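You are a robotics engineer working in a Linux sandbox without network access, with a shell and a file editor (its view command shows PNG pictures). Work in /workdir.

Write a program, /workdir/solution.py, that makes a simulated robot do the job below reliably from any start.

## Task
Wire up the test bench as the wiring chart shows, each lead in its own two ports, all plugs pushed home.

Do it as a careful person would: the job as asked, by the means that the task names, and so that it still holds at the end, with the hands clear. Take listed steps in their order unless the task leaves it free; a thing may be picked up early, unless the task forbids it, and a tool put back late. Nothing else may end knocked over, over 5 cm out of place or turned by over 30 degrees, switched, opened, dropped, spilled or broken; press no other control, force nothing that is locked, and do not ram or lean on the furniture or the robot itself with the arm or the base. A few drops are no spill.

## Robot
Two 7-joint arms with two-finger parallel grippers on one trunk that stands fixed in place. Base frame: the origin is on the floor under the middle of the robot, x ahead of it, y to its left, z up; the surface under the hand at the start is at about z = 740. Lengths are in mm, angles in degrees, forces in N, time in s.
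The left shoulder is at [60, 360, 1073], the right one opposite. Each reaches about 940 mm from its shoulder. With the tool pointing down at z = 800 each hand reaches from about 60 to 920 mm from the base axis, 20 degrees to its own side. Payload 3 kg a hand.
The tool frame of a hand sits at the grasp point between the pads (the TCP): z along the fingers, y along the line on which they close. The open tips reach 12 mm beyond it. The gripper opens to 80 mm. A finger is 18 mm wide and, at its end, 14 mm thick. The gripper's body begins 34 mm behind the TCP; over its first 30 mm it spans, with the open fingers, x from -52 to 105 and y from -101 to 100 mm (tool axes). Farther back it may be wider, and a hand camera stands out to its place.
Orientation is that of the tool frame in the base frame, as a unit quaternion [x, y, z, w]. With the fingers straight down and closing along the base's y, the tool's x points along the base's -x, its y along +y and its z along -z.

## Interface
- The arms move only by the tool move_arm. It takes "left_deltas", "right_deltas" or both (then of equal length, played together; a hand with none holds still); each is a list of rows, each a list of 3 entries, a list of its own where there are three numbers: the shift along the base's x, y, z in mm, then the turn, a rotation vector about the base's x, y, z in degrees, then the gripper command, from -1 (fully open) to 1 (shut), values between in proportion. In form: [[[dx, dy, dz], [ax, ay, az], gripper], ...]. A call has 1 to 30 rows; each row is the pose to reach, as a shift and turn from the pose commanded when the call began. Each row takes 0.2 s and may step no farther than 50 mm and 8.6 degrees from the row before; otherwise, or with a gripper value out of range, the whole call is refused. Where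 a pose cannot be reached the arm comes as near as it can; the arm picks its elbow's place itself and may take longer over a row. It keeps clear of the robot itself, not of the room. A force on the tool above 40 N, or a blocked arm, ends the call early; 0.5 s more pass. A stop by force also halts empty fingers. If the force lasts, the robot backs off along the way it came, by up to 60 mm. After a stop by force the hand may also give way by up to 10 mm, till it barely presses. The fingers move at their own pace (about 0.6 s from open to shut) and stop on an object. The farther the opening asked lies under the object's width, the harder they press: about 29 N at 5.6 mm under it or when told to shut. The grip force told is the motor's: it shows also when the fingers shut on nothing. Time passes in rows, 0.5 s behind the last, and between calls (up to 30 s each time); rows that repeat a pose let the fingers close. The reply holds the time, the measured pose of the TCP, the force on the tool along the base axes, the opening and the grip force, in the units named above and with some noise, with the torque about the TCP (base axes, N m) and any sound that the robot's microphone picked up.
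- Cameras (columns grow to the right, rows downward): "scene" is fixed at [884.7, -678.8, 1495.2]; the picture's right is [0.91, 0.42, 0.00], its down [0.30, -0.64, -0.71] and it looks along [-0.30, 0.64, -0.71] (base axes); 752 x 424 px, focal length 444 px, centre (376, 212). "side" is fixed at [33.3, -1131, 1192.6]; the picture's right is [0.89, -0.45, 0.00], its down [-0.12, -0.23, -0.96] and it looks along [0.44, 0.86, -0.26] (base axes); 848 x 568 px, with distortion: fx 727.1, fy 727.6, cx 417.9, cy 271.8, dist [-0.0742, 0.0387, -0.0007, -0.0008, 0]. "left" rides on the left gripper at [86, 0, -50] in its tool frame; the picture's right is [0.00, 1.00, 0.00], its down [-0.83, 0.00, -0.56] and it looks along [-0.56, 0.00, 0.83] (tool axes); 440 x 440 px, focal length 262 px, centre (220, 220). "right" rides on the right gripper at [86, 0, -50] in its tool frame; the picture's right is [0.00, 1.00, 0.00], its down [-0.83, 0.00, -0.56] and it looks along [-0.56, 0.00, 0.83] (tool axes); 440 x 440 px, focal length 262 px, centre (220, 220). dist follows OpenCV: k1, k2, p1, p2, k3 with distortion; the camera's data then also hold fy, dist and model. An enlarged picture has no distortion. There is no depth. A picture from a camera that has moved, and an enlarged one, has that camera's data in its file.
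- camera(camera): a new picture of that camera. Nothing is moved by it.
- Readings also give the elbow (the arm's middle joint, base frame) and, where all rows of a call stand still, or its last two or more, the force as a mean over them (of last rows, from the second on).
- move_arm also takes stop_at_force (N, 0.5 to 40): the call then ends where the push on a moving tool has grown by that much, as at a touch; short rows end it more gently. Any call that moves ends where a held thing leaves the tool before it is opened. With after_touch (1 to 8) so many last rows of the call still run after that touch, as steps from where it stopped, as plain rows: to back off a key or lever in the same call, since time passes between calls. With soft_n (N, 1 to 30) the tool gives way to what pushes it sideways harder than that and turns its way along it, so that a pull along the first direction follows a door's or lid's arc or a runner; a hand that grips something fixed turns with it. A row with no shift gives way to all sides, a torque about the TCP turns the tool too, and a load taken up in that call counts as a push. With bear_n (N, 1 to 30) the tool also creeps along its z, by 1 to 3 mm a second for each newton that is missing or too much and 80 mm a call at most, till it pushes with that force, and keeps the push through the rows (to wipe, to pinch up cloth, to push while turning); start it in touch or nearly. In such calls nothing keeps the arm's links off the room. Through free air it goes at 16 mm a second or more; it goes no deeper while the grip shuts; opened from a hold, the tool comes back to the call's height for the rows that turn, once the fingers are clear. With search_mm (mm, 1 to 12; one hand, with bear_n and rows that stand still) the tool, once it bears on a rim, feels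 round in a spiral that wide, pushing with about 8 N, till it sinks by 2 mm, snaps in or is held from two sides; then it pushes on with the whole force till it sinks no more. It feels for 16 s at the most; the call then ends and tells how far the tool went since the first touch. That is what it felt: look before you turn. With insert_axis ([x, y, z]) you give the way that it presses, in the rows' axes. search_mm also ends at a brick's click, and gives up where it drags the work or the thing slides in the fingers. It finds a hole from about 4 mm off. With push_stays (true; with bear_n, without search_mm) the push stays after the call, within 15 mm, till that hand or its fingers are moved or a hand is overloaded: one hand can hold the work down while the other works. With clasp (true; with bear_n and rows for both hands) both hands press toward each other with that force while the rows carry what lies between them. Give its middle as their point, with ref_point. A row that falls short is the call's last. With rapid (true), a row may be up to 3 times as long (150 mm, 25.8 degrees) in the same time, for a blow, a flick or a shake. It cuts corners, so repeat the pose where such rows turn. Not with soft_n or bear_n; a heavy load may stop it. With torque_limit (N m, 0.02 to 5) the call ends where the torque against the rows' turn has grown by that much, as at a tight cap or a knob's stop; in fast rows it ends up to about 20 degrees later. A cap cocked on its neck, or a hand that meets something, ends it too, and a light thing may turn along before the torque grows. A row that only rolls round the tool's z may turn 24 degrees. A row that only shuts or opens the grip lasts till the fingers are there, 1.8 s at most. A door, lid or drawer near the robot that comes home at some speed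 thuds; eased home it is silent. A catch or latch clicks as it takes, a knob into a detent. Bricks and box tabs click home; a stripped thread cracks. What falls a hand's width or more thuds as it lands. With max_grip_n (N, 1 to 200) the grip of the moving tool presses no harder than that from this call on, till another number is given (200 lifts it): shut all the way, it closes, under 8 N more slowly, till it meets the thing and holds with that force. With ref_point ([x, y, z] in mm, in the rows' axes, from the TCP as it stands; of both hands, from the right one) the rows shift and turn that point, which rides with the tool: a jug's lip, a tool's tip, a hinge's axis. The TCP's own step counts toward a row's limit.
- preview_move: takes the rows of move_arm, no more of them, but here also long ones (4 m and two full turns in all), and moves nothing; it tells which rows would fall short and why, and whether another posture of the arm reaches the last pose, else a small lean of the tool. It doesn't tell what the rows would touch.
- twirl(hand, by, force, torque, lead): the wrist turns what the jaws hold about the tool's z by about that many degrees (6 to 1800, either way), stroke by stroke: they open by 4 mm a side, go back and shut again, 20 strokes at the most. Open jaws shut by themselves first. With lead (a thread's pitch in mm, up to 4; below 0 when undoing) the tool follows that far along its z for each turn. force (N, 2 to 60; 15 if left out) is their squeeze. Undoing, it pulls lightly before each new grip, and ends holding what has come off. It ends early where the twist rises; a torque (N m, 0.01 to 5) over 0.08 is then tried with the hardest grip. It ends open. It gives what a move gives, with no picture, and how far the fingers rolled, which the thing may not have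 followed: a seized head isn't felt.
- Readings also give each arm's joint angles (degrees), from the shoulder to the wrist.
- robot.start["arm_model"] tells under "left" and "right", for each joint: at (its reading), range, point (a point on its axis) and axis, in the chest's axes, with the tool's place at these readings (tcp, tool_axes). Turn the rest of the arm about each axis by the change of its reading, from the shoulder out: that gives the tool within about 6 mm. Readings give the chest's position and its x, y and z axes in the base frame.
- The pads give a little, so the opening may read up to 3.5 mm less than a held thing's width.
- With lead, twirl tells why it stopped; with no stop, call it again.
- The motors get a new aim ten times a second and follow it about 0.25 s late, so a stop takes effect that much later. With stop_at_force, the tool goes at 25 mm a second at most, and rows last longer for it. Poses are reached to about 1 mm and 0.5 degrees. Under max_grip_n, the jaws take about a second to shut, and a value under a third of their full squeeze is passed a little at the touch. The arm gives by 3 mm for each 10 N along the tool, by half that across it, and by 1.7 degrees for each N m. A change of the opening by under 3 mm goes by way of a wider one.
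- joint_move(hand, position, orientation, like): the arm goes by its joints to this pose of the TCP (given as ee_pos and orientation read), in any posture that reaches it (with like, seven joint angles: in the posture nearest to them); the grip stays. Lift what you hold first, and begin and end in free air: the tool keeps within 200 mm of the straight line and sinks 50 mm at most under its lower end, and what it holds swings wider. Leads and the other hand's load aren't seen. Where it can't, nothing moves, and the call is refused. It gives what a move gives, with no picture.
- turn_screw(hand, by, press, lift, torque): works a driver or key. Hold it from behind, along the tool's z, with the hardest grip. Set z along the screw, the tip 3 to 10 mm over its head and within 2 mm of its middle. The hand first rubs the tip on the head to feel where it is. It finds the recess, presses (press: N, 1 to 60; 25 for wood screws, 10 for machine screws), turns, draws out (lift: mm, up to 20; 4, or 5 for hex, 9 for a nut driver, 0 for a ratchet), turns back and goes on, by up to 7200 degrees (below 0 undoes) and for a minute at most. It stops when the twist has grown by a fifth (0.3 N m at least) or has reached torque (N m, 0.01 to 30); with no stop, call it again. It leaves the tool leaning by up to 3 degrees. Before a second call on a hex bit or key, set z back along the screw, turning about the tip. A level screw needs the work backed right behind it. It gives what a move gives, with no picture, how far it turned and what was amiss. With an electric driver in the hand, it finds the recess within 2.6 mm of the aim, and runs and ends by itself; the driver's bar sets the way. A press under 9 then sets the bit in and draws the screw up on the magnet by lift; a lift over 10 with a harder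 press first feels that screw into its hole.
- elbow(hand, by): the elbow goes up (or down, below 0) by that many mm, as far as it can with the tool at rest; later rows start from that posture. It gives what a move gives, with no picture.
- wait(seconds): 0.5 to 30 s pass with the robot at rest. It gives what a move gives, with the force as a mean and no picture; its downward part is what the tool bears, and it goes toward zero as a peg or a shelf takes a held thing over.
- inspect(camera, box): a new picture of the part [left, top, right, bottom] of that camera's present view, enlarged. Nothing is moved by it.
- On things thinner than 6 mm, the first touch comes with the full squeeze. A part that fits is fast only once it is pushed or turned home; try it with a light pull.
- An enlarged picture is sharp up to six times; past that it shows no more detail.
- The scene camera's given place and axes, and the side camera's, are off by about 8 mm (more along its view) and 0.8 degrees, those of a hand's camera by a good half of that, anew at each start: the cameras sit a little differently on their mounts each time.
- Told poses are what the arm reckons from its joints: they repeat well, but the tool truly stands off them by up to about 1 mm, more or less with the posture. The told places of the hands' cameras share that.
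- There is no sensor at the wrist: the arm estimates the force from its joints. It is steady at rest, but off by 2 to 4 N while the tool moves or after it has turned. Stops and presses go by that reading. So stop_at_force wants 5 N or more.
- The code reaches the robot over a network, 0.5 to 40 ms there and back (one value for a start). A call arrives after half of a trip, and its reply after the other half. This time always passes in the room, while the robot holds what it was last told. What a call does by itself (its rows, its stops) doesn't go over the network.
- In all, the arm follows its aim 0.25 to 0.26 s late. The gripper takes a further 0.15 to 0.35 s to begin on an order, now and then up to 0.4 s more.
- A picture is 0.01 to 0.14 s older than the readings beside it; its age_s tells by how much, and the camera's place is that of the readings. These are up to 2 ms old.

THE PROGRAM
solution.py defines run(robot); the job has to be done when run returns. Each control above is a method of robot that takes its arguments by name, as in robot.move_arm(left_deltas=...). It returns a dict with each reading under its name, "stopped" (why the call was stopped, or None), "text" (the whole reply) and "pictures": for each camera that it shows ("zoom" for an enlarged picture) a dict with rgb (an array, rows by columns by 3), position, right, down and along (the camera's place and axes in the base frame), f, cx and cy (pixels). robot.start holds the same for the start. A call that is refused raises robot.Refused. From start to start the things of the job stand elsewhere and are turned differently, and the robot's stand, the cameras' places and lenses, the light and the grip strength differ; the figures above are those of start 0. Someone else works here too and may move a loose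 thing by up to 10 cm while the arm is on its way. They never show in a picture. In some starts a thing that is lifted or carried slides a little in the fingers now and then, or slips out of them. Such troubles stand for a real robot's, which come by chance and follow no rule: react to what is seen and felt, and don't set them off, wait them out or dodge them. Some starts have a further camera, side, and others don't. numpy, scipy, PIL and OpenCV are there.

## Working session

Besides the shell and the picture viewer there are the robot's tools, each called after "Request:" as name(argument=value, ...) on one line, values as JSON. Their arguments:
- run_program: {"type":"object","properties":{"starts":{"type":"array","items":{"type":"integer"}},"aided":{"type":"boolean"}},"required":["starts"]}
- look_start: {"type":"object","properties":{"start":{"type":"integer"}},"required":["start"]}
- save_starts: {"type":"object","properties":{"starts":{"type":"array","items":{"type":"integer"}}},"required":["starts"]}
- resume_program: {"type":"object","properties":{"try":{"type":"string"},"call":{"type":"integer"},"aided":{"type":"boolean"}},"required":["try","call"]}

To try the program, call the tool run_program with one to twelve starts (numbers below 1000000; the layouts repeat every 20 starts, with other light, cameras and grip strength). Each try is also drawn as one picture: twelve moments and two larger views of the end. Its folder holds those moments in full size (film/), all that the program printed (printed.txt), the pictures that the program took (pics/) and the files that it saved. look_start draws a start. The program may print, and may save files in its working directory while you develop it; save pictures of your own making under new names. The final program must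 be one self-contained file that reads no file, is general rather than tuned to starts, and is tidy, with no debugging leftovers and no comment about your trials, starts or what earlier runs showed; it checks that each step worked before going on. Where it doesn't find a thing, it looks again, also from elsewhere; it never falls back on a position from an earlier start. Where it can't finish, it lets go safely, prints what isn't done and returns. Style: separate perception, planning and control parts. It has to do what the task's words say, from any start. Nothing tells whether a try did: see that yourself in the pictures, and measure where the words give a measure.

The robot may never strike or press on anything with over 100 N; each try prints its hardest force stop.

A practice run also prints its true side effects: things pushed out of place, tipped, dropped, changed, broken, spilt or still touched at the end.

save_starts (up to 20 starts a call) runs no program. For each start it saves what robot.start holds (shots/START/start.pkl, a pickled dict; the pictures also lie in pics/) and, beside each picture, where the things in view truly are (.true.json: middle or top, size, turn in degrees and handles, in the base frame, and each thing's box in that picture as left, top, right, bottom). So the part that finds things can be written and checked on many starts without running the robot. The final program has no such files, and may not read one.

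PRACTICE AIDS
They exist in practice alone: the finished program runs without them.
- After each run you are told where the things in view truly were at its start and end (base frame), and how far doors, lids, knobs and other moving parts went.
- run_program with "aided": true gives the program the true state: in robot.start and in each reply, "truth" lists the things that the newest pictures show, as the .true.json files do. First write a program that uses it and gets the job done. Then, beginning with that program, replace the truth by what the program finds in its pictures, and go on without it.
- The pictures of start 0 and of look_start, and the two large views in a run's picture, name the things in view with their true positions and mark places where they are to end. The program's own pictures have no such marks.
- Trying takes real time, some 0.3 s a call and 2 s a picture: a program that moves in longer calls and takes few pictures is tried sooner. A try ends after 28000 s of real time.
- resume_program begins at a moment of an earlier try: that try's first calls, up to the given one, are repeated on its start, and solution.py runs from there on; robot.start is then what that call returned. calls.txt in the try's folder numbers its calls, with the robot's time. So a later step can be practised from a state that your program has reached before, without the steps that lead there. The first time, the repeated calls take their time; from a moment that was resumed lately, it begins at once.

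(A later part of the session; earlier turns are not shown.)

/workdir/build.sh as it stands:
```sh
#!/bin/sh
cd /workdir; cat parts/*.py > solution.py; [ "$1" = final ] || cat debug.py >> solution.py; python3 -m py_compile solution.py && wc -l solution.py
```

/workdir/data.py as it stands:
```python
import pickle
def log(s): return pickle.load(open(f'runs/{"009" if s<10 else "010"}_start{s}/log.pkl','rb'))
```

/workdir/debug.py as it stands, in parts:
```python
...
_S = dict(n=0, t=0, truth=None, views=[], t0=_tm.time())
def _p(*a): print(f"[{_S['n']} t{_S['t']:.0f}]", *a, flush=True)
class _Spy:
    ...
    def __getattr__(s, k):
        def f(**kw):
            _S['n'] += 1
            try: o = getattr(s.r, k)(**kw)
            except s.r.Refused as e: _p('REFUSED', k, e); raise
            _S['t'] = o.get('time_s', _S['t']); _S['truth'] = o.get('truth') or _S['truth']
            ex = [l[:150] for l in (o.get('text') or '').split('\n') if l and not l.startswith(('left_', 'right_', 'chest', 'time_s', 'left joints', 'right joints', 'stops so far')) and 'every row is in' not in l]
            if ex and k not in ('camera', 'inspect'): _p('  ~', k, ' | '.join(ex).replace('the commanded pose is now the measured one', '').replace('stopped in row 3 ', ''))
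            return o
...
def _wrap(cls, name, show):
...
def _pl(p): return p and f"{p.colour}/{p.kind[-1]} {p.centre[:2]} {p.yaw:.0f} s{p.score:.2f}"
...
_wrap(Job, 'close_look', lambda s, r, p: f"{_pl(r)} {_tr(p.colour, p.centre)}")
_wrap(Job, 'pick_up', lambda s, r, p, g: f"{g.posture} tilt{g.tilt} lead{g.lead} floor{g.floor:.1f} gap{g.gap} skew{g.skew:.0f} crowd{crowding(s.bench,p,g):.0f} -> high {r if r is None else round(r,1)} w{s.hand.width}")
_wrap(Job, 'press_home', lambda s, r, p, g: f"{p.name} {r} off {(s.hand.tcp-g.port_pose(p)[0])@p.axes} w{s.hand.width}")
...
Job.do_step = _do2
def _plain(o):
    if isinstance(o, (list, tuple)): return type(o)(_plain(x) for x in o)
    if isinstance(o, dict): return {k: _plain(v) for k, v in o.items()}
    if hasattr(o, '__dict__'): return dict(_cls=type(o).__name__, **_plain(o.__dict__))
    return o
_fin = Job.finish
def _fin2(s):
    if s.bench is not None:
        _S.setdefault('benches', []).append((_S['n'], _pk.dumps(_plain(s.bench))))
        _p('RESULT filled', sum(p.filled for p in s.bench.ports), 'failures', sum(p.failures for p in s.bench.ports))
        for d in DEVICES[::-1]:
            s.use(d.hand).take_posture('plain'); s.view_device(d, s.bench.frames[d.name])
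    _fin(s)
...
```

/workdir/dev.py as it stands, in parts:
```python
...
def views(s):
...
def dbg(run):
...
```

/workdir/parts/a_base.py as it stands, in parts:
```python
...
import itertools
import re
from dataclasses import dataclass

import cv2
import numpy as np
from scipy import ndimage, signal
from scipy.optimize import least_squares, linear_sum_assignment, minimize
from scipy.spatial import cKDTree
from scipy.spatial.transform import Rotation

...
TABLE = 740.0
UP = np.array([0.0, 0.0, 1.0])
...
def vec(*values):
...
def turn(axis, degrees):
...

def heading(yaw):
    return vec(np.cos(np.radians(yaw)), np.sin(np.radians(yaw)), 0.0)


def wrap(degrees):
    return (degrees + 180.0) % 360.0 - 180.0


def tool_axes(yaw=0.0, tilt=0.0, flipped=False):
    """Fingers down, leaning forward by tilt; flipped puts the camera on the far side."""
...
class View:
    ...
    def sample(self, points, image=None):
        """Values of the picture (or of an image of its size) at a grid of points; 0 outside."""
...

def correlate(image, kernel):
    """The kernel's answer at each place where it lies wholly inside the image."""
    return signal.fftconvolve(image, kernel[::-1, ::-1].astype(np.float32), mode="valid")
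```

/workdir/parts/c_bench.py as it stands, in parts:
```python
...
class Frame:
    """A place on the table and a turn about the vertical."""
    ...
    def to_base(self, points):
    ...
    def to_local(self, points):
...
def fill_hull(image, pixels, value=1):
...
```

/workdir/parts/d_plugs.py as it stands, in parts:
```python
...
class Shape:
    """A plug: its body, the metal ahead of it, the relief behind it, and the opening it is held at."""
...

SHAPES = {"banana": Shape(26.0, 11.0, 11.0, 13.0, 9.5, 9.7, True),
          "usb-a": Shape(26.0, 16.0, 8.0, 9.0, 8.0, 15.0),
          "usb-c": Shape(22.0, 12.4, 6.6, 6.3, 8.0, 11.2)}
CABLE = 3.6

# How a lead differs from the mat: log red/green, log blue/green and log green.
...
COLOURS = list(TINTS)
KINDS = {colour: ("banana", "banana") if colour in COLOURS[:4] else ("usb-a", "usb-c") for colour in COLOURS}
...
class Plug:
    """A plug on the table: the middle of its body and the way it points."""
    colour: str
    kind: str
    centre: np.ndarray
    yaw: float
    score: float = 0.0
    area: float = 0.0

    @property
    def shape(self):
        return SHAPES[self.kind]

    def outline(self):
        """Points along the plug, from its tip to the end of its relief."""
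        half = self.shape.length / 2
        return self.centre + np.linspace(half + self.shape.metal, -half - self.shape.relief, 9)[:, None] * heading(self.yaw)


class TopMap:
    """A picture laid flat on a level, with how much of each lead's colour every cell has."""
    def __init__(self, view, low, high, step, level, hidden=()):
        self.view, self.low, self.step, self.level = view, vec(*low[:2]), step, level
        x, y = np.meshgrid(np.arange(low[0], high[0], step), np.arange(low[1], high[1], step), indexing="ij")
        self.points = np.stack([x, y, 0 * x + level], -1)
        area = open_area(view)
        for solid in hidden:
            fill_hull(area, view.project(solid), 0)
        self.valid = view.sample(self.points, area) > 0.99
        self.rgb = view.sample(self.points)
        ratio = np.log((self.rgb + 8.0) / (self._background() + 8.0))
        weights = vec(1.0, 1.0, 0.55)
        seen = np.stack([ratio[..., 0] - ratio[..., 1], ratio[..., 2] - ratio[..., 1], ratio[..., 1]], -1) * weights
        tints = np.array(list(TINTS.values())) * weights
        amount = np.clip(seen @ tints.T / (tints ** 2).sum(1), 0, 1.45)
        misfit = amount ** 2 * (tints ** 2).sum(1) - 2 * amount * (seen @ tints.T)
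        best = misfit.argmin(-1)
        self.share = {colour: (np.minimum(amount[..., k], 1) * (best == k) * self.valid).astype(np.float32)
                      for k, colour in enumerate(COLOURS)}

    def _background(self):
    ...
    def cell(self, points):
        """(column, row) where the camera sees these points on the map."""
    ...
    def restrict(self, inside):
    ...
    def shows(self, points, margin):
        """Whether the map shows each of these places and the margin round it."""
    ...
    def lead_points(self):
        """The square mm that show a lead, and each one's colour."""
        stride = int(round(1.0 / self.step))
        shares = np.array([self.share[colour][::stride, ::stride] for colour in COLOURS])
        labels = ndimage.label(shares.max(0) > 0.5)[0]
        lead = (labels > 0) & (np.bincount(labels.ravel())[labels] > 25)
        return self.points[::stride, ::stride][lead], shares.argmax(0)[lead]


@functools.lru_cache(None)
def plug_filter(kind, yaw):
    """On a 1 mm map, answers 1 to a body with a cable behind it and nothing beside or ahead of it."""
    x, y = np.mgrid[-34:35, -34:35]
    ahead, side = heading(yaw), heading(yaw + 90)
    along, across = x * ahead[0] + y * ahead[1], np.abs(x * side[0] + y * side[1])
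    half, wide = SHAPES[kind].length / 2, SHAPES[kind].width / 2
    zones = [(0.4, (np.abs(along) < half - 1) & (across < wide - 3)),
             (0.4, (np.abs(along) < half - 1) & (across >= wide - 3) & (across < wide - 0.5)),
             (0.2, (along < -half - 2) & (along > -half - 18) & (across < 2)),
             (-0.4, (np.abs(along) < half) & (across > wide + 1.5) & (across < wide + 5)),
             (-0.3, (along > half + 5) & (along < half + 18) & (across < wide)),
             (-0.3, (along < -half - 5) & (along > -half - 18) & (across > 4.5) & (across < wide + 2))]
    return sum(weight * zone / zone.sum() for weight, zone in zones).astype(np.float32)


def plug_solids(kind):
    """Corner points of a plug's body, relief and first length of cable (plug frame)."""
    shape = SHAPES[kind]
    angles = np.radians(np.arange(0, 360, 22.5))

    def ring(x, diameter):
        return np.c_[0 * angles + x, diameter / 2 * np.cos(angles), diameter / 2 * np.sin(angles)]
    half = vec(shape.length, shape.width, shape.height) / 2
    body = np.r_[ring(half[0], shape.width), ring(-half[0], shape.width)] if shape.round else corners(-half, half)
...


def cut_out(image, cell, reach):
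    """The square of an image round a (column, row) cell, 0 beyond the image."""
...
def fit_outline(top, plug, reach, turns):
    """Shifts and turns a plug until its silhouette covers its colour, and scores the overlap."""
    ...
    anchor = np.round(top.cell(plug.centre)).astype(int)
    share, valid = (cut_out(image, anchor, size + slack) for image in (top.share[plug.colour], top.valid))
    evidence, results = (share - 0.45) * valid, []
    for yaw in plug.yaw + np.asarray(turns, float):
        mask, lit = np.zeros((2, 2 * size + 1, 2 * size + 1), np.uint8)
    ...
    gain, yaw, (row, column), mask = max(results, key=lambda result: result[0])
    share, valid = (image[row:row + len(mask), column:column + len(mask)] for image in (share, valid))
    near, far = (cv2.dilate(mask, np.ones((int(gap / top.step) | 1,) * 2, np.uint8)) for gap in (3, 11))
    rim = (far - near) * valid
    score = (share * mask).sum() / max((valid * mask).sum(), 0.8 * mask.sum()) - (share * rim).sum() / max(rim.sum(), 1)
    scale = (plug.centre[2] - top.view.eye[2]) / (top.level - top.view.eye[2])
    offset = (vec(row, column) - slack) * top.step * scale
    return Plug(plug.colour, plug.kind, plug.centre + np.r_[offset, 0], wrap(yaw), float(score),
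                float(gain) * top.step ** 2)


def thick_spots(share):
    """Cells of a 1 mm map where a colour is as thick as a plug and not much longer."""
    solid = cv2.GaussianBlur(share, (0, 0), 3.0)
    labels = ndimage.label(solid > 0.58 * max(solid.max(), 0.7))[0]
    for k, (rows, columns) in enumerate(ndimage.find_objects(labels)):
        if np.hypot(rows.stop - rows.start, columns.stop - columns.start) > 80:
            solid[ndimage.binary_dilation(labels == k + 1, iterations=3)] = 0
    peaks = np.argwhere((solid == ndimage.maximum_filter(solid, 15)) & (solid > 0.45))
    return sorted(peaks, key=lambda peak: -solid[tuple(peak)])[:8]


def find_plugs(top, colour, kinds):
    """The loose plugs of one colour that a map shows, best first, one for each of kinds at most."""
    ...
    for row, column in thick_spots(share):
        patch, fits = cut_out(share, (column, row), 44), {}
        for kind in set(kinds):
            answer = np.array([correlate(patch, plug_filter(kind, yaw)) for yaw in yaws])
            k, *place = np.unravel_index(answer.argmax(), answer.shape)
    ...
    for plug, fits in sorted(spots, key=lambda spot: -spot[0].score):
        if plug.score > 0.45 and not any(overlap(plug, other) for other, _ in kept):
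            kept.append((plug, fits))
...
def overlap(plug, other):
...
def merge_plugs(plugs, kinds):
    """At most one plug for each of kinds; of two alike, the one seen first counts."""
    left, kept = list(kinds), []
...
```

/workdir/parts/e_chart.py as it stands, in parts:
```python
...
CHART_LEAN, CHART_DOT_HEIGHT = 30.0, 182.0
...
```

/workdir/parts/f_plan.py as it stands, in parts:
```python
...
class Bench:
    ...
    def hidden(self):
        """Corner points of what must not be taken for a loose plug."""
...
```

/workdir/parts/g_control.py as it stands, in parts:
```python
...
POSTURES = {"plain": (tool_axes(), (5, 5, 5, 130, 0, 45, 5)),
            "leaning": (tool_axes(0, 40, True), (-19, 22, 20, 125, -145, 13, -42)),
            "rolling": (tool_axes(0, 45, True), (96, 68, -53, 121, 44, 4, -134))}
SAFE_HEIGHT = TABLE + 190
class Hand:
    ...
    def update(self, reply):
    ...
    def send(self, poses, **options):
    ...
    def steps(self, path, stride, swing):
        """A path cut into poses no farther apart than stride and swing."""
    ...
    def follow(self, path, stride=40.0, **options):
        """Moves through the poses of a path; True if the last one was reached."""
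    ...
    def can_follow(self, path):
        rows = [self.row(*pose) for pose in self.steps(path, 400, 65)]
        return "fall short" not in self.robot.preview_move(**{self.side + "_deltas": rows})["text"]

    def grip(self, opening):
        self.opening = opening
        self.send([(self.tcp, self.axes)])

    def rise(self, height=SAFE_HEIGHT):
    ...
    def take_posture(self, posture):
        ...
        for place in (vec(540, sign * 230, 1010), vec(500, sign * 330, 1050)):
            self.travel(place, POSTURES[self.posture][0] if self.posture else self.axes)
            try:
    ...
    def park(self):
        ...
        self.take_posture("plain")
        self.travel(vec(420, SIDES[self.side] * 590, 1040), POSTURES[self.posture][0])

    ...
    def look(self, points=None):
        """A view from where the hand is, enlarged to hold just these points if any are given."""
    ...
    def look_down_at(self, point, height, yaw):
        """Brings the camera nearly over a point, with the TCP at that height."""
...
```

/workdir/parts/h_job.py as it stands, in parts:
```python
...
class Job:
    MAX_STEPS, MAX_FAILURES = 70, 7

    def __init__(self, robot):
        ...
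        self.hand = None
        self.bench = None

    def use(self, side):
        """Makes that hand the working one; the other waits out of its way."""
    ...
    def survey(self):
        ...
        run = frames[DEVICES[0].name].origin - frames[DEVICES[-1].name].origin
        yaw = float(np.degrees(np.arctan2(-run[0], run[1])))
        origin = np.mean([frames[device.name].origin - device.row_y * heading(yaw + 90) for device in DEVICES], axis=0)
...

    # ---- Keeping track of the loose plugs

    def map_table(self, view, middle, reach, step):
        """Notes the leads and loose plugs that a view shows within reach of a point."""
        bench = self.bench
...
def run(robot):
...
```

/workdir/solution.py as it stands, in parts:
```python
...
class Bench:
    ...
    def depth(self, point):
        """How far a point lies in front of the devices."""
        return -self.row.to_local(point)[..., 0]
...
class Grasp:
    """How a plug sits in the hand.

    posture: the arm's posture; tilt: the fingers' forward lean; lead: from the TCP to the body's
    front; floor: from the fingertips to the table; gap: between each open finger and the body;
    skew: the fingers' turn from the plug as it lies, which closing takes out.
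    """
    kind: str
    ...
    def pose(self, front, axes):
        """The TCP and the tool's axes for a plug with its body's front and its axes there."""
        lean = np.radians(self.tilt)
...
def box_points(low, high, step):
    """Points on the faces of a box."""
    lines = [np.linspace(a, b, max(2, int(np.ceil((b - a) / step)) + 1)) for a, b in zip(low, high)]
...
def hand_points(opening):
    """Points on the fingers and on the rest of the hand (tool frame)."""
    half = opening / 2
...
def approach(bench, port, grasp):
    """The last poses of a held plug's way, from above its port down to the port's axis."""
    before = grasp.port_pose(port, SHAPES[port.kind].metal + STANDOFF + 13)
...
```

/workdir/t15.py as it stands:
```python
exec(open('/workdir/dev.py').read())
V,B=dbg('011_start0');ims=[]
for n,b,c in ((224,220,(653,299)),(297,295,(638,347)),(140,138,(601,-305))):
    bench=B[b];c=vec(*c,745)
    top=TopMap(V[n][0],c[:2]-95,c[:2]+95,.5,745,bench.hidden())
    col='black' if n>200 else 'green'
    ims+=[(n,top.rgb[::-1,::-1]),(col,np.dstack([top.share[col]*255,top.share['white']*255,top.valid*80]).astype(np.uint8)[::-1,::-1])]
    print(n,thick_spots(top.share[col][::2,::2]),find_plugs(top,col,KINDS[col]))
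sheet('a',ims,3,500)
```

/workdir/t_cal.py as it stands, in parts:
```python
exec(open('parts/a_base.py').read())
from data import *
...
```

Request:
run_program(starts=[0], aided=true)

```text
start 0: the program ran to its end; ended at 141 s after 241 calls; force stops 0; side effects: none; picture: runs/012_start0/film.png
truly, at the start (base frame, mm): black lead middle [535.0, 288.0, 743.0]; black plug middle [640.0, 349.0, 745.0], turned -72.0 degrees; black plug middle [656.0, 299.0, 745.0], turned -72.0 degrees; red lead middle [540.0, 157.0, 743.0]; red plug middle [660.0, 175.0, 745.0], turned -93.0 degrees; red plug middle [657.0, 124.0, 745.0], turned -93.0 degrees; blue lead middle [492.0, 3.0, 743.0]; blue plug middle [594.0, 55.0, 745.0], turned -69.0 degrees; blue plug middle [618.0, 10.0, 745.0], turned -81.0 degrees; yellow lead middle [513.0, -115.0, 744.0]; yellow plug middle [622.0, -60.0, 745.0], turned -65.0 degrees; yellow plug middle [632.0, -107.0, 745.0], turned -81.0 degrees; white lead middle [540.0, -204.0, 743.0]; white plug middle [645.0, -172.0, 744.0], turned -95.0 degrees; white plug middle [665.0, -228.0, 743.0], turned -87.0 degrees; green lead middle [496.0, -209.0, 742.0]
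truly, at the end (base frame, mm): black lead middle [535.0, 288.0, 743.0]; black plug middle [640.0, 349.0, 745.0], turned -72.0 degrees; black plug middle [656.0, 299.0, 745.0], turned -72.0 degrees; red lead middle [540.0, 157.0, 743.0]; red plug middle [660.0, 175.0, 745.0], turned -93.0 degrees; red plug middle [657.0, 124.0, 745.0], turned -93.0 degrees; blue lead middle [492.0, 3.0, 743.0]; blue plug middle [594.0, 55.0, 745.0], turned -69.0 degrees; blue plug middle [618.0, 10.0, 745.0], turned -81.0 degrees; yellow lead middle [513.0, -115.0, 744.0]; yellow plug middle [622.0, -60.0, 745.0], turned -65.0 degrees; yellow plug middle [632.0, -107.0, 745.0], turned -81.0 degrees; white lead middle [540.0, -204.0, 743.0]; white plug middle [645.0, -172.0, 744.0], turned -95.0 degrees; white plug middle [665.0, -228.0, 743.0], turned -87.0 degrees; green lead middle [496.0, -209.0, 742.0]
.  122.  -32.  -26. -123.]
       [ 518. -116.  865.] [ -77.  -51.  124.  120.  -10.    4. -102.]
       [ 518. -116.  865.] [-71. -60. 122. 118.  32.   7. -46.]
       [ 518. -116.  865.] [-64. -73. 115. 114.  64.  17.  23.]
       [ 588. -116.  865.] [-75. -75. 116. 104.  63.  18.  21.]
       [ 518. -116.  865.] [-64. -73. 115. 114.  64.  17.  24.]
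       [ 518. -116.  865.] [-70. -61. 122. 118.  34.   7. -46.]
       [ 518. -116.  865.] [ -77.  -51.  124.  120.   -9.    5. -103.]
       [ 604. -141.  865.] [-92. -68. 126.  77.   5.  55. -86.]
       [668. -84. 865.] [-103.  -55.  135.  101.   -4.    5. -119.]
       [668. -84. 865.] [-95. -64. 129.  99.  34.   7. -58.]
       [668. -84. 865.] [-88. -75. 119.  95.  65.  16.  13.]
       [738. -84. 865.] [-100.  -79.  118.   80.   62.   21.   16.]
       [668. -84. 865.] [-88. -75. 119.  95.  64.  16.  13.]
       [668. -84. 865.] [-95. -64. 128.  99.  35.   7. -59.]
       [668. -84. 865.] [-103.  -56.  134.  101.   -3.    4. -120.]
(-19, 22, 20, 125, -145, 13, -42) -> [-35.0, -11.1, 41.5, 143.0, -109.7, -1.1, -60.9] [90.8, 315.1, 1395.2]
    -1 ['ok', 'ok', 'ok', 'ok', 'ok', 'ok', 'ok', 'ok', 'ok', 'ok', 'ok', 'ok', 'ok', 'ok'] 4
    1 ['ok', 'ok', 'ok', 'ok', 'ok', 'ok', 'ok', 'ok', 'ok', 'ok', 'ok', 'ok', 'ok', 'ok'] 4
(40, 20, -20, 120, 80, 30, -100) -> [-44.6, -17.8, 64.6, 159.7, 5.6, -14.2, -160.9] [68.0, 262.9, 1385.0]
    -1 ['ok', 'ok', 'ok', '3:j3, 6 a', 'ok', 'ok', 'ok', 'ok', '2:j6 at i', 'ok', '2:j6 at i', 'ok', 'ok', 'ok'] 5
    1 ['ok', 'ok', 'ok', '3:j3, 6 a', 'ok', 'ok', 'ok', 'ok', '2:j6 at i', 'ok', '2:j6 at i', 'ok', 'ok', 'ok'] 6
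(40, 20, -20, 120, -80, 30, -100) -> [26.5, -9.6, -18.6, 145.9, -103.2, 7.9, -73.0] [94.0, 373.0, 1397.9]
    -1 ['9:j7 at i', '9:j7 at i', 'ok', 'ok', 'ok', '8:j7 at i', 'ok', '8:j7 at i', 'ok', '9:j7 at i', 'ok', '8:j7 at i', 'ok', 'ok'] 17
    1 ['10:j5, 6 a', '9:j7 at i', 'ok', 'ok', 'ok', '8:j7 at i', 'ok', '8:j7 at i', 'ok', '9:j7 at i', 'ok', '8:j7 at i', 'ok', 'ok'] 12
(40, 20, -20, 120, 110, 30, 60) -> [123.8, 26.8, -93.6, 143.8, 106.8, 0.2, 112.4] [52.2, 199.9, 1357.0]
    -1 ['2:j5, 6 a', '2:j5, 6 a', '6:j5, 7 a', '6:j5, 7 a', '6:j5, 7 a', '6:j5, 7 a', '2:j5, 6 a', '6:j5, 7 a', '6:j5, 7 a', '2:j5, 6 a', '6:j5, 7 a', '2:j5, 6 a', '6:j5, 7 a', '7:j5, 7 a'] 14
    1 ['2:j5, 6 a', '2:j5, 6 a', '8:j5, 7 a', '8:j5, 7 a', '8:j5, 7 a', '8:j5, 7 a', '2:j5, 6 a', '8:j5, 7 a', '8:j5, 7 a', '2:j5, 6 a', '8:j5, 7 a', '2:j5, 6 a', '8:j5, 7 a', '8:j5, 7 a'] 16
```

```bash
cd /workdir && head -34 runs/012_start0/printed.txt | cut -c1-220
```

```text
[[ 618.  768.  668.  718.  618.  768.  668.  718.  618.  768.  668.  718.  618.  768.]
 [-116.  -84.  116.   84.  116.   16.   84.  -16.  -16.  -84.   84. -116.   16.  116.]
 [ 454.  604.  518.  600.  501.  678.  567.  577.  450.  651.  501.  591.  458.  660.]
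 [-178. -141.   80.   -4.   63.  -10.   35.  -48.  102. -149.  104.  -39. -101.    4.]
 [ -45.   40.    0.  -30.   25.  -45.   40.    0.  -30.   25.  -45.   40.    0.  -30.]]
(96, 68, -53, 121, 44, 4, -134) -> [140.6, 10.2, -109.9, 154.0, 55.7, -16.6, -205.7] [87.0, 282.1, 1389.1]
    -1 ['9:j7 at i', '9:j7 at i', '8:j6, 7 a', '3:j6 at i', '8:j6, 7 a', '8:j7 at i', '8:j6, 7 a', '8:j7 at i', '2:j6 at i', '9:j7 at i', '2:j6 at i', '8:j7 at i', 'ok', '8:j6, 7 a'] 29
    1 ['10:j7 at i', '10:j7 at i', '9:j6, 7 a', '3:j6 at i', '9:j6, 7 a', '9:j7 at i', '9:j6, 7 a', '9:j7 at i', '2:j6 at i', '10:j7 at i', '2:j6 at i', '9:j7 at i', '9:j7 at i', 'ok'] 36
       [ 454. -178.  865.] [  77.   38.  -25.  124.   -6.  -23. -156.]
       [ 518. -116.  865.] [ 109.   59.  -58.  118.   31.    6. -135.]
       [ 518. -116.  865.] [116.  72. -65. 114.  63.  17. -65.]
       [ 518. -116.  865.] [120.  83. -71. 113.  78.  26.  18.]
       [ 588. -116.  865.] [108.  82. -70. 103.  74.  24.  16.]
       [ 518. -116.  865.] [119.  80. -70. 113.  74.  24.  20.]
       [ 518. -116.  865.] [114.  68. -62. 115.  55.  13. -61.]
       [ 518. -116.  865.] [ 107.   56.  -57.  120.   17.    5. -124.]
       [ 604. -141.  865.] [ 93.  76. -65.  77.  20.  56. -94.]
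       [668. -84. 865.] [  81.   60.  -48.  101.   19.    5. -137.]
       [668. -84. 865.] [ 89.  70. -57.  96.  55.  13. -72.]
       [668. -84. 865.] [ 94.  80. -66.  94.  73.  21.  10.]
       [738. -84. 865.] [ 83.  85. -68.  80.  70.  25.  13.]
       [668. -84. 865.] [ 94.  80. -66.  94.  74.  21.  10.]
       [668. -84. 865.] [ 89.  70. -57.  97.  55.  12. -72.]
       [668. -84. 865.] [  82.   60.  -48.  100.   21.    5. -138.]
(5, 5, 5, 130, 0, 10, -175) -> [-51.3, -21.6, 62.6, 158.1, -29.3, -14.3, -131.4] [66.1, 250.9, 1380.8]
    -1 ['9:j3, 7 a', '9:j3, 7 a', '8:j6, 7 a', '3:j3, 6 a', '8:j6, 7 a', '8:j3, 7 a', '8:j6, 7 a', '8:j3, 7 a', '2:j6 at i', '9:j3, 7 a', '2:j6 at i', '8:j3, 7 a', 'ok', '8:j6, 7 a'] 22
    1 ['9:j3, 7 a', '9:j3, 7 a', '8:j6, 7 a', '3:j3, 6 a', '8:j6, 7 a', '8:j3, 7 a', '8:j6, 7 a', '8:j3, 7 a', '2:j6 at i', '9:j3, 7 a', '2:j6 at i', '8:j3, 7 a', 'ok', '8:j6, 7 a'] 14
       [ 454. -178.  865.] [ -91.  -44.  136.  122.  -32.  -26. -123.]
       [ 518. -116.  865.] [ -77.  -51.  124.  120.  -10.    4. -102.]
       [ 518. -116.  865.] [-71. -60. 122. 118.  32.   7. -46.]
       [ 518. -116.  865.] [-64. -73. 115. 114.  64.  17.  23.]
       [ 588. -116.  865.] [-75. -75. 116. 104.  63.  18.  21.]
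       [ 518. -116.  865.] [-64. -73. 115. 114.  64.  17.  24.]
       [ 518. -116.  865.] [-70. -61. 122. 118.  34.   7. -46.]
```

```bash
cd /workdir && cp -r parts parts_v1 && python3 - <<'E'
p='parts/d_plugs.py'; s=open(p).read()
def rep(a,b):
    global s
    assert a in s,a
    s=s.replace(a,b)
rep('''          "usb-c": Shape(22.0, 12.4, 6.6, 6.3, 8.0, 11.2)}
CABLE = 3.6
''','''          "usb-c": Shape(22.0, 12.4, 6.6, 6.3, 8.0, 11.2),
          "cable": Shape(18.0, CABLE, CABLE, 0.0, 0.0, 2.5, True)}
''')
rep('''SHAPES = {"banana"''','''CABLE = 3.6
SHAPES = {"banana"''')
rep('''    """A plug on the table: the middle of its body and the way it points."""''','''    """A plug, or a stretch of cable: its middle and the way it points."""''')
rep('''        self.share = {colour: (np.minimum(amount[..., k], 1) * (best == k) * self.valid).astype(np.float32)
                      for k, colour in enumerate(COLOURS)}
''','''        self.share = {}
        for k, colour in enumerate(COLOURS):
            shadow = 0.4 if colour == "black" else 0.15
            share = np.clip((amount[..., k] - shadow) / (0.9 - shadow), 0, 1)
            self.share[colour] = (share * (best == k) * self.valid).astype(np.float32)
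        self._drop_seams()

    def _drop_seams(self):
        """Long straight dark strips are gaps between tables, not leads."""
        strip = np.ones((int(70 / self.step) | 1, int(6 / self.step) | 1), np.uint8)
        dark = (self.share["black"] > 0.7).astype(np.uint8)
        seams = cv2.morphologyEx(dark, cv2.MORPH_OPEN, strip, borderValue=0)
        self.restrict(cv2.dilate(seams, np.ones((int(30 / self.step) | 1, int(6 / self.step) | 1), np.uint8)) == 0)
''')
rep('''        shares = np.array([self.share[colour][::stride, ::stride] for colour in COLOURS])
        labels = ndimage.label(shares.max(0) > 0.5)[0]
        lead = (labels > 0) & (np.bincount(labels.ravel())[labels] > 25)
        return self.points[::stride, ::stride][lead], shares.argmax(0)[lead]
''','''        points = {}
        for colour in COLOURS:
            labels = ndimage.label(self.share[colour][::stride, ::stride] > 0.45)[0]
            points[colour] = self.points[::stride, ::stride][(labels > 0) & (np.bincount(labels.ravel())[labels] > 25)]
        return points

    def others(self, colour):
        return sum(share for name, share in self.share.items() if name != colour)
''')
rep('''"""The square mm that show a lead, and each one's colour."""''','''"""For each colour, the square mm that show its lead."""''')
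a=s.index('@functools.lru_cache(None)\ndef plug_filter'); b=s.index('def plug_solids')
s=s[:a]+'''@functools.lru_cache(None)
def plug_filter(kind, yaw):
    """On a 1 mm map, answers 1 to a body with a cable behind it and nothing beside or ahead of it."""
    x, y = np.mgrid[-32:33, -32:33]
    ahead, side = heading(yaw), heading(yaw + 90)
    along, across = x * ahead[0] + y * ahead[1], np.abs(x * side[0] + y * side[1])
    half, wide = SHAPES[kind].length / 2, SHAPES[kind].width / 2
    zones = [(0.4, (np.abs(along) < half - 1) & (across < wide - 3)),
             (0.4, (np.abs(along) < half - 1) & (across >= wide - 3) & (across < wide - 0.5)),
             (0.2, (along < -half - 2) & (along > -half - 18) & (across < 2)),
             (-0.4, (np.abs(along) < half) & (across > wide + 1.5) & (across < wide + 5)),
             (-0.5, (along > half + 3) & (along < half + 10) & (across < wide - 1)),
             (-0.3, (along < -half - 5) & (along > -half - 18) & (across > 4.5) & (across < wide + 2))]
    return sum(weight * zone / zone.sum() for weight, zone in zones).astype(np.float32)


'''+s[b:]
rep('''    share, valid = (cut_out(image, anchor, size + slack) for image in (top.share[plug.colour], top.valid))
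''','''    share, valid = (cut_out(image, anchor, size + slack)
                    for image in (top.share[plug.colour], top.valid & (top.others(plug.colour) < 0.4)))
''')
rep("0.8 * mask.sum())","0.75 * mask.sum())")
a=s.index('def thick_spots'); b=s.index('def find_plugs')
s=s[:a]+'''def thick_spots(share):
    """Cells of a 1 mm map where a colour is thicker than a cable."""
    solid = cv2.GaussianBlur(share, (0, 0), 3.5)
    peaks = np.argwhere((solid == ndimage.maximum_filter(solid, 13)) & (solid > max(0.4, 0.55 * solid.max())))
    return sorted(peaks, key=lambda peak: -solid[tuple(peak)])[:6]


'''+s[b:]
rep("cut_out(share, (column, row), 44)","cut_out(share, (column, row), 42)")
rep('''    """At most one plug for each of kinds; of two alike, the one seen first counts."""''','''    """At most one plug for each of kinds, taken in their order."""''')
open(p,'w').write(s)
p='parts/a_base.py'; s=open(p).read()
rep('''    return signal.fftconvolve(image, kernel[::-1, ::-1].astype(np.float32), mode="valid")''','''    return cv2.matchTemplate(image.astype(np.float32), kernel.astype(np.float32), cv2.TM_CCORR)''')
rep("import re\n","");rep(", signal","");rep(", minimize","")
open(p,'w').write(s)
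E
python3 t15.py; time python3 t7.py
```

```text
224 [array([ 71, 189]), array([166, 189]), array([185, 189]), array([132, 189]), array([86, 92]), array([ 73, 142])] [Plug(colour='black', kind='banana', centre=array([652. , 298.5, 745.5]), yaw=np.float64(17.0), score=0.8372884392738342, area=141.8424530029297), Plug(colour='black', kind='banana', centre=array([637. , 347.5, 745.5]), yaw=np.float64(17.0), score=0.8156714737415314, area=142.7216339111328)]
297 [array([91, 93])] [Plug(colour='black', kind='banana', centre=array([638. , 347.5, 745.5]), yaw=np.float64(36.0), score=0.814532995223999, area=143.69642639160156)]
140 [array([99, 94]), array([70, 98])] [Plug(colour='green', kind='usb-a', centre=array([ 600.99, -303.49,  744.  ]), yaw=np.float64(-28.0), score=0.6966908276081085, area=178.66278076171875)]
0 ['gA69 gC64 oA67 oC68 ', 'gA65 gC61 oC68 ']
1 ['gA74 gC71 oC75 oA73 ', 'gA73 gC68 ']
2 ['gC73 gA71 oA74 oC68 ', 'gC67 gA61 oA72 ']
3 ['gC77 oC72 ', 'gC72 gA72 oC76 oA72 ']
4 ['gA70 gC68 oA64 oC68 ', 'gA68 gC65 oA64 oC68 ']
5 ['gA72 gC68 oA62 oC69 ', 'gA68 gC67 ']
6 ['gC73 gA58 oA80 oC77 ', 'gC67 gA59 oC82 oA82 ']
7 ['gA76 gC70 oA80 oC57 ', 'gA77 gC70 oA76 ']
8 ['gA72 gC56 oA74 oC71 ', 'gA68 gC53 oA75 oC70 ']
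9 ['gA63 gC58 oA68 oC71 ', 'gC69 gA63 ']
10 ['gC73 gA72 oA78 oC72 ', 'gA68 gC68 oA75 oC75 ']
11 ['gA72 gC67 oA71 oC67 ', 'gA67 gC62 oC81 ']
12 ['gA75 gC68 oA74 oC73 ', 'gA62 gC61 oA74 oC74 ']
13 ['BAD 1 white plug usb-a usb-c -5', 'gA63 gC60 oC70 oA68 ', 'gC53 gA46 oA71 ']
14 ['BAD 1 white plug usb-a usb-c 2', 'gA65 gC61 oA79 oC75 ', 'gC69 gA66 oA77 oC77 ']
15 ['gA71 gC66 oA73 oC70 ', 'gA66 gC64 oC77 ']
16 ['gA61 gC51 oA74 oC69 ', 'gA62 gC62 ']
17 ['gA81 gC68 oA64 oC73 ', 'gA72 gC69 oC73 oA67 ']
18 ['gA70 gC66 oA76 oC66 ', 'gA61 gC60 oA75 oC72 ']
19 ['gC64 oA76 oC75 ', 'gA66 gC60 oA79 oC63 ']
[ 2.17 -0.8  -0.13 -0.02  0.81] [2.8  1.45 0.87 1.56 0.05] [0.65 0.7  0.75 0.81] 204.20589113235474
real	3m24.904s
user	3m19.206s
sys	0m6.032s
```

```bash
cd /workdir && sed -i 's/solid = cv2.GaussianBlur(share, (0, 0), 3.5)/solid = cv2.GaussianBlur(share, (0, 0), 3.5, borderType=cv2.BORDER_CONSTANT)/' parts/d_plugs.py && cat > t16.py <<'E'
exec(open('/workdir/dev.py').read())
V,B=dbg('011_start0')
bench=B[138];c=vec(601,-305,745)
top=TopMap(V[140][0],c[:2]-95,c[:2]+95,.5,745,bench.hidden())
share=top.share['green'][::2,::2];yaws=range(0,360,15)
for row,column in thick_spots(share):
    patch=cut_out(share,(column,row),42)
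    for kind in ('usb-a','usb-c'):
        answer=np.array([correlate(patch,plug_filter(kind,y)) for y in yaws]);k,*place=np.unravel_index(answer.argmax(),answer.shape)
        centre=np.r_[top.low+vec(row,column)+place-10,744]
        print(kind,centre,yaws[k],answer.max(),fit_outline(top,Plug('green',kind,centre,yaws[k]),5,np.arange(-12,13,2)))
import cProfile
def f():
    c=vec(600,0,740);top=TopMap(V[42][0],c[:2]-(210,270),c[:2]+(210,270),1.,745,bench.hidden())
    return [find_plugs(top,c,KINDS[c]) for c in COLOURS]
f();cProfile.run('f()','/tmp/p');import pstats;pstats.Stats('/tmp/p').sort_stats('cumtime').print_stats(14)
E
python3 t16.py | cut -c1-190
```

```text
usb-a [ 603. -305.  744.] 330 0.7267865 Plug(colour='green', kind='usb-a', centre=array([ 600.99, -303.49,  744.  ]), yaw=np.float64(-28.0), score=0.6665951609611511, area=178.66278076171875
usb-c [ 604. -305.  744.] 330 0.8233263 Plug(colour='green', kind='usb-c', centre=array([ 601.99, -304.5 ,  744.  ]), yaw=np.float64(-30.0), score=0.7771977782249451, area=166.6343231201172)
usb-a [ 572. -299.  744.] 300 0.3899437 Plug(colour='green', kind='usb-a', centre=array([ 575.52, -295.98,  744.  ]), yaw=np.float64(-50.0), score=0.38223010301589966, area=50.42048263549805
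usb-c [ 574. -300.  744.] 300 0.46724695 Plug(colour='green', kind='usb-c', centre=array([ 574.  , -297.49,  744.  ]), yaw=np.float64(-56.0), score=0.40523940324783325, area=49.5621452331543
Wed Dec 23 06:57:23 2026    /tmp/p

         68544 function calls in 3.459 seconds

   Ordered by: cumulative time
   List reduced from 172 to 14 due to restriction <14>

   ncalls  tottime  percall  cumtime  percall filename:lineno(function)
        1    0.000    0.000    3.460    3.460 {built-in method builtins.exec}
        1    0.001    0.001    3.459    3.459 <string>:1(<module>)
        1    0.001    0.001    3.459    3.459 /workdir/t16.py:13(f)
        7    0.008    0.001    3.275    0.468 /workdir/parts/d_plugs.py:193(find_plugs)
      650    0.012    0.000    2.896    0.004 /workdir/parts/a_base.py:94(correlate)
      650    2.863    0.004    2.863    0.004 {matchTemplate}
       13    0.061    0.005    1.895    0.146 /workdir/parts/d_plugs.py:159(fit_outline)
        1    0.104    0.104    0.182    0.182 /workdir/parts/d_plugs.py:55(__init__)
      169    0.008    0.000    0.085    0.001 /workdir/parts/d_plugs.py:139(plug_solids)
      858    0.015    0.000    0.059    0.000 /workdir/parts/d_plugs.py:144(ring)
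      507    0.014    0.000    0.056    0.000 /workdir/parts/c_bench.py:79(to_base)
     1032    0.011    0.000    0.051    0.000 /workdir/parts/c_bench.py:86(fill_hull)
        7    0.003    0.000    0.044    0.006 /workdir/parts/d_plugs.py:186(thick_spots)
```

```bash
cd /workdir && python3 - <<'E'
def edit(p,pairs):
    s=open(p).read()
    for a,b in pairs:
        assert a in s,a
        s=s.replace(a,b)
    open(p,'w').write(s)
edit('parts/a_base.py',[('''def correlate(image, kernel):
    """The kernel's answer at each place where it lies wholly inside the image."""
    return cv2.matchTemplate(image.astype(np.float32), kernel.astype(np.float32), cv2.TM_CCORR)''',
'''def correlate(image, kernels):
    """Each kernel's answer at each place where it lies wholly inside the image."""
    windows = np.lib.stride_tricks.sliding_window_view(image.astype(np.float32), kernels.shape[1:])
    return np.tensordot(kernels.astype(np.float32), windows, axes=((1, 2), (2, 3)))'''),
('''def heading(yaw):
    return vec(np.cos(np.radians(yaw)), np.sin(np.radians(yaw)), 0.0)
''','''def heading(yaw):
    return vec(np.cos(np.radians(yaw)), np.sin(np.radians(yaw)), 0.0)


def bearing(direction):
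    return float(np.degrees(np.arctan2(direction[1], direction[0])))
'''),
("from dataclasses import dataclass\n","from dataclasses import dataclass, replace\n"),
("from scipy.spatial import cKDTree\n","from scipy.sparse import csgraph\nfrom scipy.spatial import cKDTree, distance_matrix\n")])
s=open('parts/d_plugs.py').read()
a=s.index('    evidence, results = (share - 0.45)'); b=s.index('    share, valid = (image[row:row')
s=s[:a]+'''    evidence, yaws = (share - 0.45) * valid, plug.yaw + np.asarray(turns, float)
    masks, tops = np.zeros((2, len(yaws), 2 * size + 1, 2 * size + 1), np.uint8)
    for (k, yaw), solid in itertools.product(enumerate(yaws), plug_solids(plug.kind)):
        cells = top.cell(Frame(plug.centre, yaw).to_base(solid)) - anchor + size
        fill_hull(masks[k], cells)
        fill_hull(tops[k], cells[solid[:, 2] > -0.1])
    gains = correlate(evidence, tops) + correlate(np.maximum(evidence, 0), masks > tops)
    gains = ndimage.gaussian_filter(gains, (0, 0.7 / top.step, 0.7 / top.step))
    k, row, column = np.unravel_index(gains.argmax(), gains.shape)
    mask = masks[k]
'''+s[b:]
s=s.replace('''wrap(yaw), float(score),
                float(gain) * top.step ** 2)''','''wrap(yaws[k]), float(score),
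                float(gains.max()) * top.step ** 2)''')
s=s.replace("np.array([correlate(patch, plug_filter(kind, yaw)) for yaw in yaws])","correlate(patch, np.array([plug_filter(kind, yaw) for yaw in yaws]))")
s=s.replace("plug.score > 0.45 and","plug.score > 0.43 and")
s+='''

def lead_end(points, known):
    """The last stretch of a lead's points that is farthest along it from a known place, or None."""
    if len(points) < 60:
        return None
    points = points[np.unique(np.round(points / 4), axis=0, return_index=True)[1]]
    gaps = distance_matrix(points, points)
    tree = csgraph.minimum_spanning_tree(gaps * (gaps < 32))
    parts = csgraph.connected_components(tree, directed=False)[1]

    def farthest(start):
        along = csgraph.dijkstra(tree, directed=False, indices=start)
        end = np.where(np.isfinite(along), along, -1).argmax()
        return end, np.abs(csgraph.dijkstra(tree, directed=False, indices=end) - 30).argmin()
    main = np.flatnonzero(parts == np.bincount(parts).argmax())
    start = farthest(main[0])[0] if known is None else main[np.linalg.norm(points[main] - known, axis=1).argmin()]
    end, before = farthest(start)
    return points[end], bearing(points[end] - points[before])


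def cable_stretches(points, plug):
    """The plain stretches of a lead's cable behind a plug, each pointing the way to it."""
    tail, tree, stretches = plug.outline()[-1], cKDTree(points), []
    near = points[np.abs(np.linalg.norm(points - plug.centre, axis=1) - 75) < 47]
    for point in near[np.unique(np.round(near / 7), axis=0, return_index=True)[1]]:
        around = points[tree.query_ball_point(point, 10), :2]
        spread, axes = np.linalg.eigh(np.cov(around.T) if len(around) > 30 else np.eye(2))
        middle = np.r_[around.mean(0), TABLE + CABLE / 2]
        yaw = bearing(axes[:, 1] * np.sign(axes[:, 1] @ (tail - middle)[:2]))
        if spread[0] < 3.2 and spread[1] > 20 and abs(wrap(yaw - bearing(tail - middle))) < 40:
            stretches.append(Plug(plug.colour, "cable", middle, yaw))
    return stretches


def seating(view, solids, port):
    """How far a port's plug stands out from home, or None if no such plug shows there."""
    if port.upright:
        angles = np.linspace(0, 360, 12, endpoint=False)
        hole, ring = (view.sample(port.place + radius * np.array([[heading(angle) for angle in angles]])).max(-1)
                      for radius in (1.0, 7.0))
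        return 0.0 if np.median(hole) > 0.4 * np.median(ring) else None
    home = port.place - SHAPES[port.kind].length / 2 * port.axes[:, 0]
    top = TopMap(view, home[:2] - 70, home[:2] + 70, 0.5, home[2], solids)
    plug = fit_outline(top, Plug(port.colour, port.kind, home, bearing(port.axes[:, 0])), 8, (-3, 0, 3))
    out, aside, _ = (home - plug.centre) @ port.axes
    return out if plug.score > 0.45 and abs(aside) < 4 else None
'''
open('parts/d_plugs.py','w').write(s)
E
cat > parts/f_plan.py <<'E'


# ----------------------------------------------------------------------------------------------
# Planning: the bench and the hand's room on it
# ----------------------------------------------------------------------------------------------

FINGER_HALF, FINGER_TIP, FINGER_THICK = 9.0, 12.4, 14.3
STANDOFF = 7.0
UPRIGHT_PLUG = np.array([[0.0, 0.0, -1.0], [0.0, -1.0, 0.0], [-1.0, 0.0, 0.0]])


@dataclass(eq=False)
class Port:
    """A socket's mouth, the axes (ahead, left, up) of a plug in it, and how work on it stands."""
    name: str
    kind: str
    device: Device
    place: np.ndarray
    axes: np.ndarray
    colour: str
    posture: str = "plain"
    filled: bool = False
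    awkward: bool = False
    attempts: int = 0

    @property
    def upright(self):
        return self.axes[2, 0] < -0.5

    def plug_box(self, cable=0.0):
        shape = SHAPES[self.kind]
        half = vec(0, shape.width, shape.height) / 2
        return Box(self.place, self.axes, -half - (shape.length + shape.relief + cable, 0, 0), half)


@dataclass
class Box:
    origin: np.ndarray
    axes: np.ndarray
    low: np.ndarray
    high: np.ndarray

    def distance(self, points):
        local = (points - self.origin) @ self.axes
        return np.linalg.norm(np.maximum(np.maximum(self.low - local, local - self.high), 0), axis=-1)

    def corners(self, margin=0.0):
        return corners(self.low - margin, self.high + margin) @ self.axes.T + self.origin


class Bench:
    """What is known of the bench: the devices, the ports, the chart, the leads and the loose plugs."""

    def __init__(self, row, frames, chart, colours):
        self.row, self.frames = row, frames
        self.fixed = [Box(frames[device.name].origin, turn("z", row.yaw), vec(*low), vec(*high))
                      for device in DEVICES for low, high in device.solids]
        self.chart = Box(chart.origin + TABLE * UP, turn("z", chart.yaw) @ turn("y", CHART_LEAN),
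                         vec(-8, -220, 0), vec(40, 220, 310))
        places = [(device, *port) for device in DEVICES for port in device.ports]
        self.ports = [Port(name, kind, device, frames[device.name].to_base(place),
                           turn("z", row.yaw) @ (np.eye(3) if device.plane != place[2] else UPRIGHT_PLUG), colour)
                      for (device, name, kind, place), colour in zip(places, colours)]
        for port in self.ports:
            if port.upright or not holds_for(self, port):
                port.posture = "leaning"
        self.loose = []
        self.leads = {colour: np.zeros((0, 3)) for colour in COLOURS}

    def open_ports(self):
        return [port for port in self.ports if not port.filled]

    def solids(self):
        return self.fixed + [self.chart] + [port.plug_box(6) for port in self.ports if port.filled]

    def depth(self, point):
        """How far a point lies in front of the devices."""
        return -self.row.to_local(point)[..., 0]

    def across(self, point):
        return self.row.to_local(point)[..., 1]

    def other_end(self, colour, plug=None):
        """Where the end of a lead is that is not this plug, if that is known."""
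        ends = ([port.place for port in self.ports if port.filled and port.colour == colour]
                + [other.centre for other in self.loose if other.colour == colour and other is not plug])
        return ends[0] if ends else None

    def take_in(self, view, middle, reach, step):
        """Notes the leads and loose plugs that a view shows within reach of a point."""
        hidden = ([box.corners(1.0) for box in self.fixed]
                  + [port.plug_box().corners(3.0) for port in self.ports if port.filled])
        top = TopMap(view, middle[:2] - reach, middle[:2] + reach, step, TABLE + 5, hidden)
        local = self.row.to_local(top.points)
        top.restrict((local[..., 0] < 15) & (local[..., 0] > -292) & (local[..., 1] > -590))
        for colour, points in top.lead_points().items():
            self.leads[colour] = np.r_[self.leads[colour][~top.shows(self.leads[colour], 0)], points]
        loose = []
        for colour in COLOURS:
            kinds = [port.kind for port in self.open_ports() if port.colour == colour]
            found = find_plugs(top, colour, kinds) if kinds else []
            unseen = [plug for plug in self.loose if plug.colour == colour and not top.shows(plug.centre[None], 14)[0]]
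            found = [plug for plug in found if top.shows(plug.centre[None], 14)[0]
                     or not any(overlap(plug, other) for other in unseen)]
            unseen = [plug for plug in unseen if not any(overlap(plug, other) for other in found)]
            loose += merge_plugs(sorted(found + unseen, key=lambda plug: -plug.score - 0.15 * (plug in found)), kinds)
        self.loose = loose


@dataclass
class Grasp:
    """How a plug sits in the hand.

    posture: the arm's posture; tilt: the fingers' forward lean; lead: from the TCP to the body's
    front; floor: from the fingertips to the table; gap: between each open finger and the body;
    skew: the fingers' turn from the plug as it lies, which closing takes out.
    """
    kind: str
    posture: str
    tilt: float
    lead: float
    floor: float = 1.0
    gap: float = 6.0
    skew: float = 0.0

    @property
    def opening(self):
        return SHAPES[self.kind].width + 2 * self.gap

    def pose(self, front, axes):
        """The TCP and the tool's axes for a plug with its body's front and its axes there."""
        lean = np.radians(self.tilt)
        height = self.floor + FINGER_HALF * np.sin(lean) + FINGER_TIP * np.cos(lean) - SHAPES[self.kind].height / 2
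        return front + axes @ vec(-self.lead, 0, height), axes @ tool_axes(0, self.tilt, self.posture != "plain")

    def pick_pose(self, plug):
        held = plug.centre + (plug.shape.length / 2 - self.lead) * heading(plug.yaw)
        return self.pose(held + self.lead * heading(plug.yaw + self.skew), turn("z", plug.yaw + self.skew))

    def port_pose(self, port, back=0.0):
        return self.pose(port.place - back * port.axes[:, 0], port.axes)


def box_points(low, high, step):
    """Points on the faces of a box."""
    lines = [np.linspace(a, b, max(2, int(np.ceil((b - a) / step)) + 1)) for a, b in zip(low, high)]
    points = np.array(list(itertools.product(*lines)))
    return points[((points == low) | (points == high)).any(1)]


@functools.lru_cache(None)
def hand_points(opening):
    """Points on the fingers and on the rest of the hand (tool frame)."""
    half = opening / 2
    finger = [box_points((-FINGER_HALF, half, -5), (FINGER_HALF, half + FINGER_THICK, FINGER_TIP), 6)]
    for part in np.linspace(0.15, 1, 6):
        finger.append(box_points((-9 - 4 * part, half + 8 + 8 * part, -5 - 29 * part),
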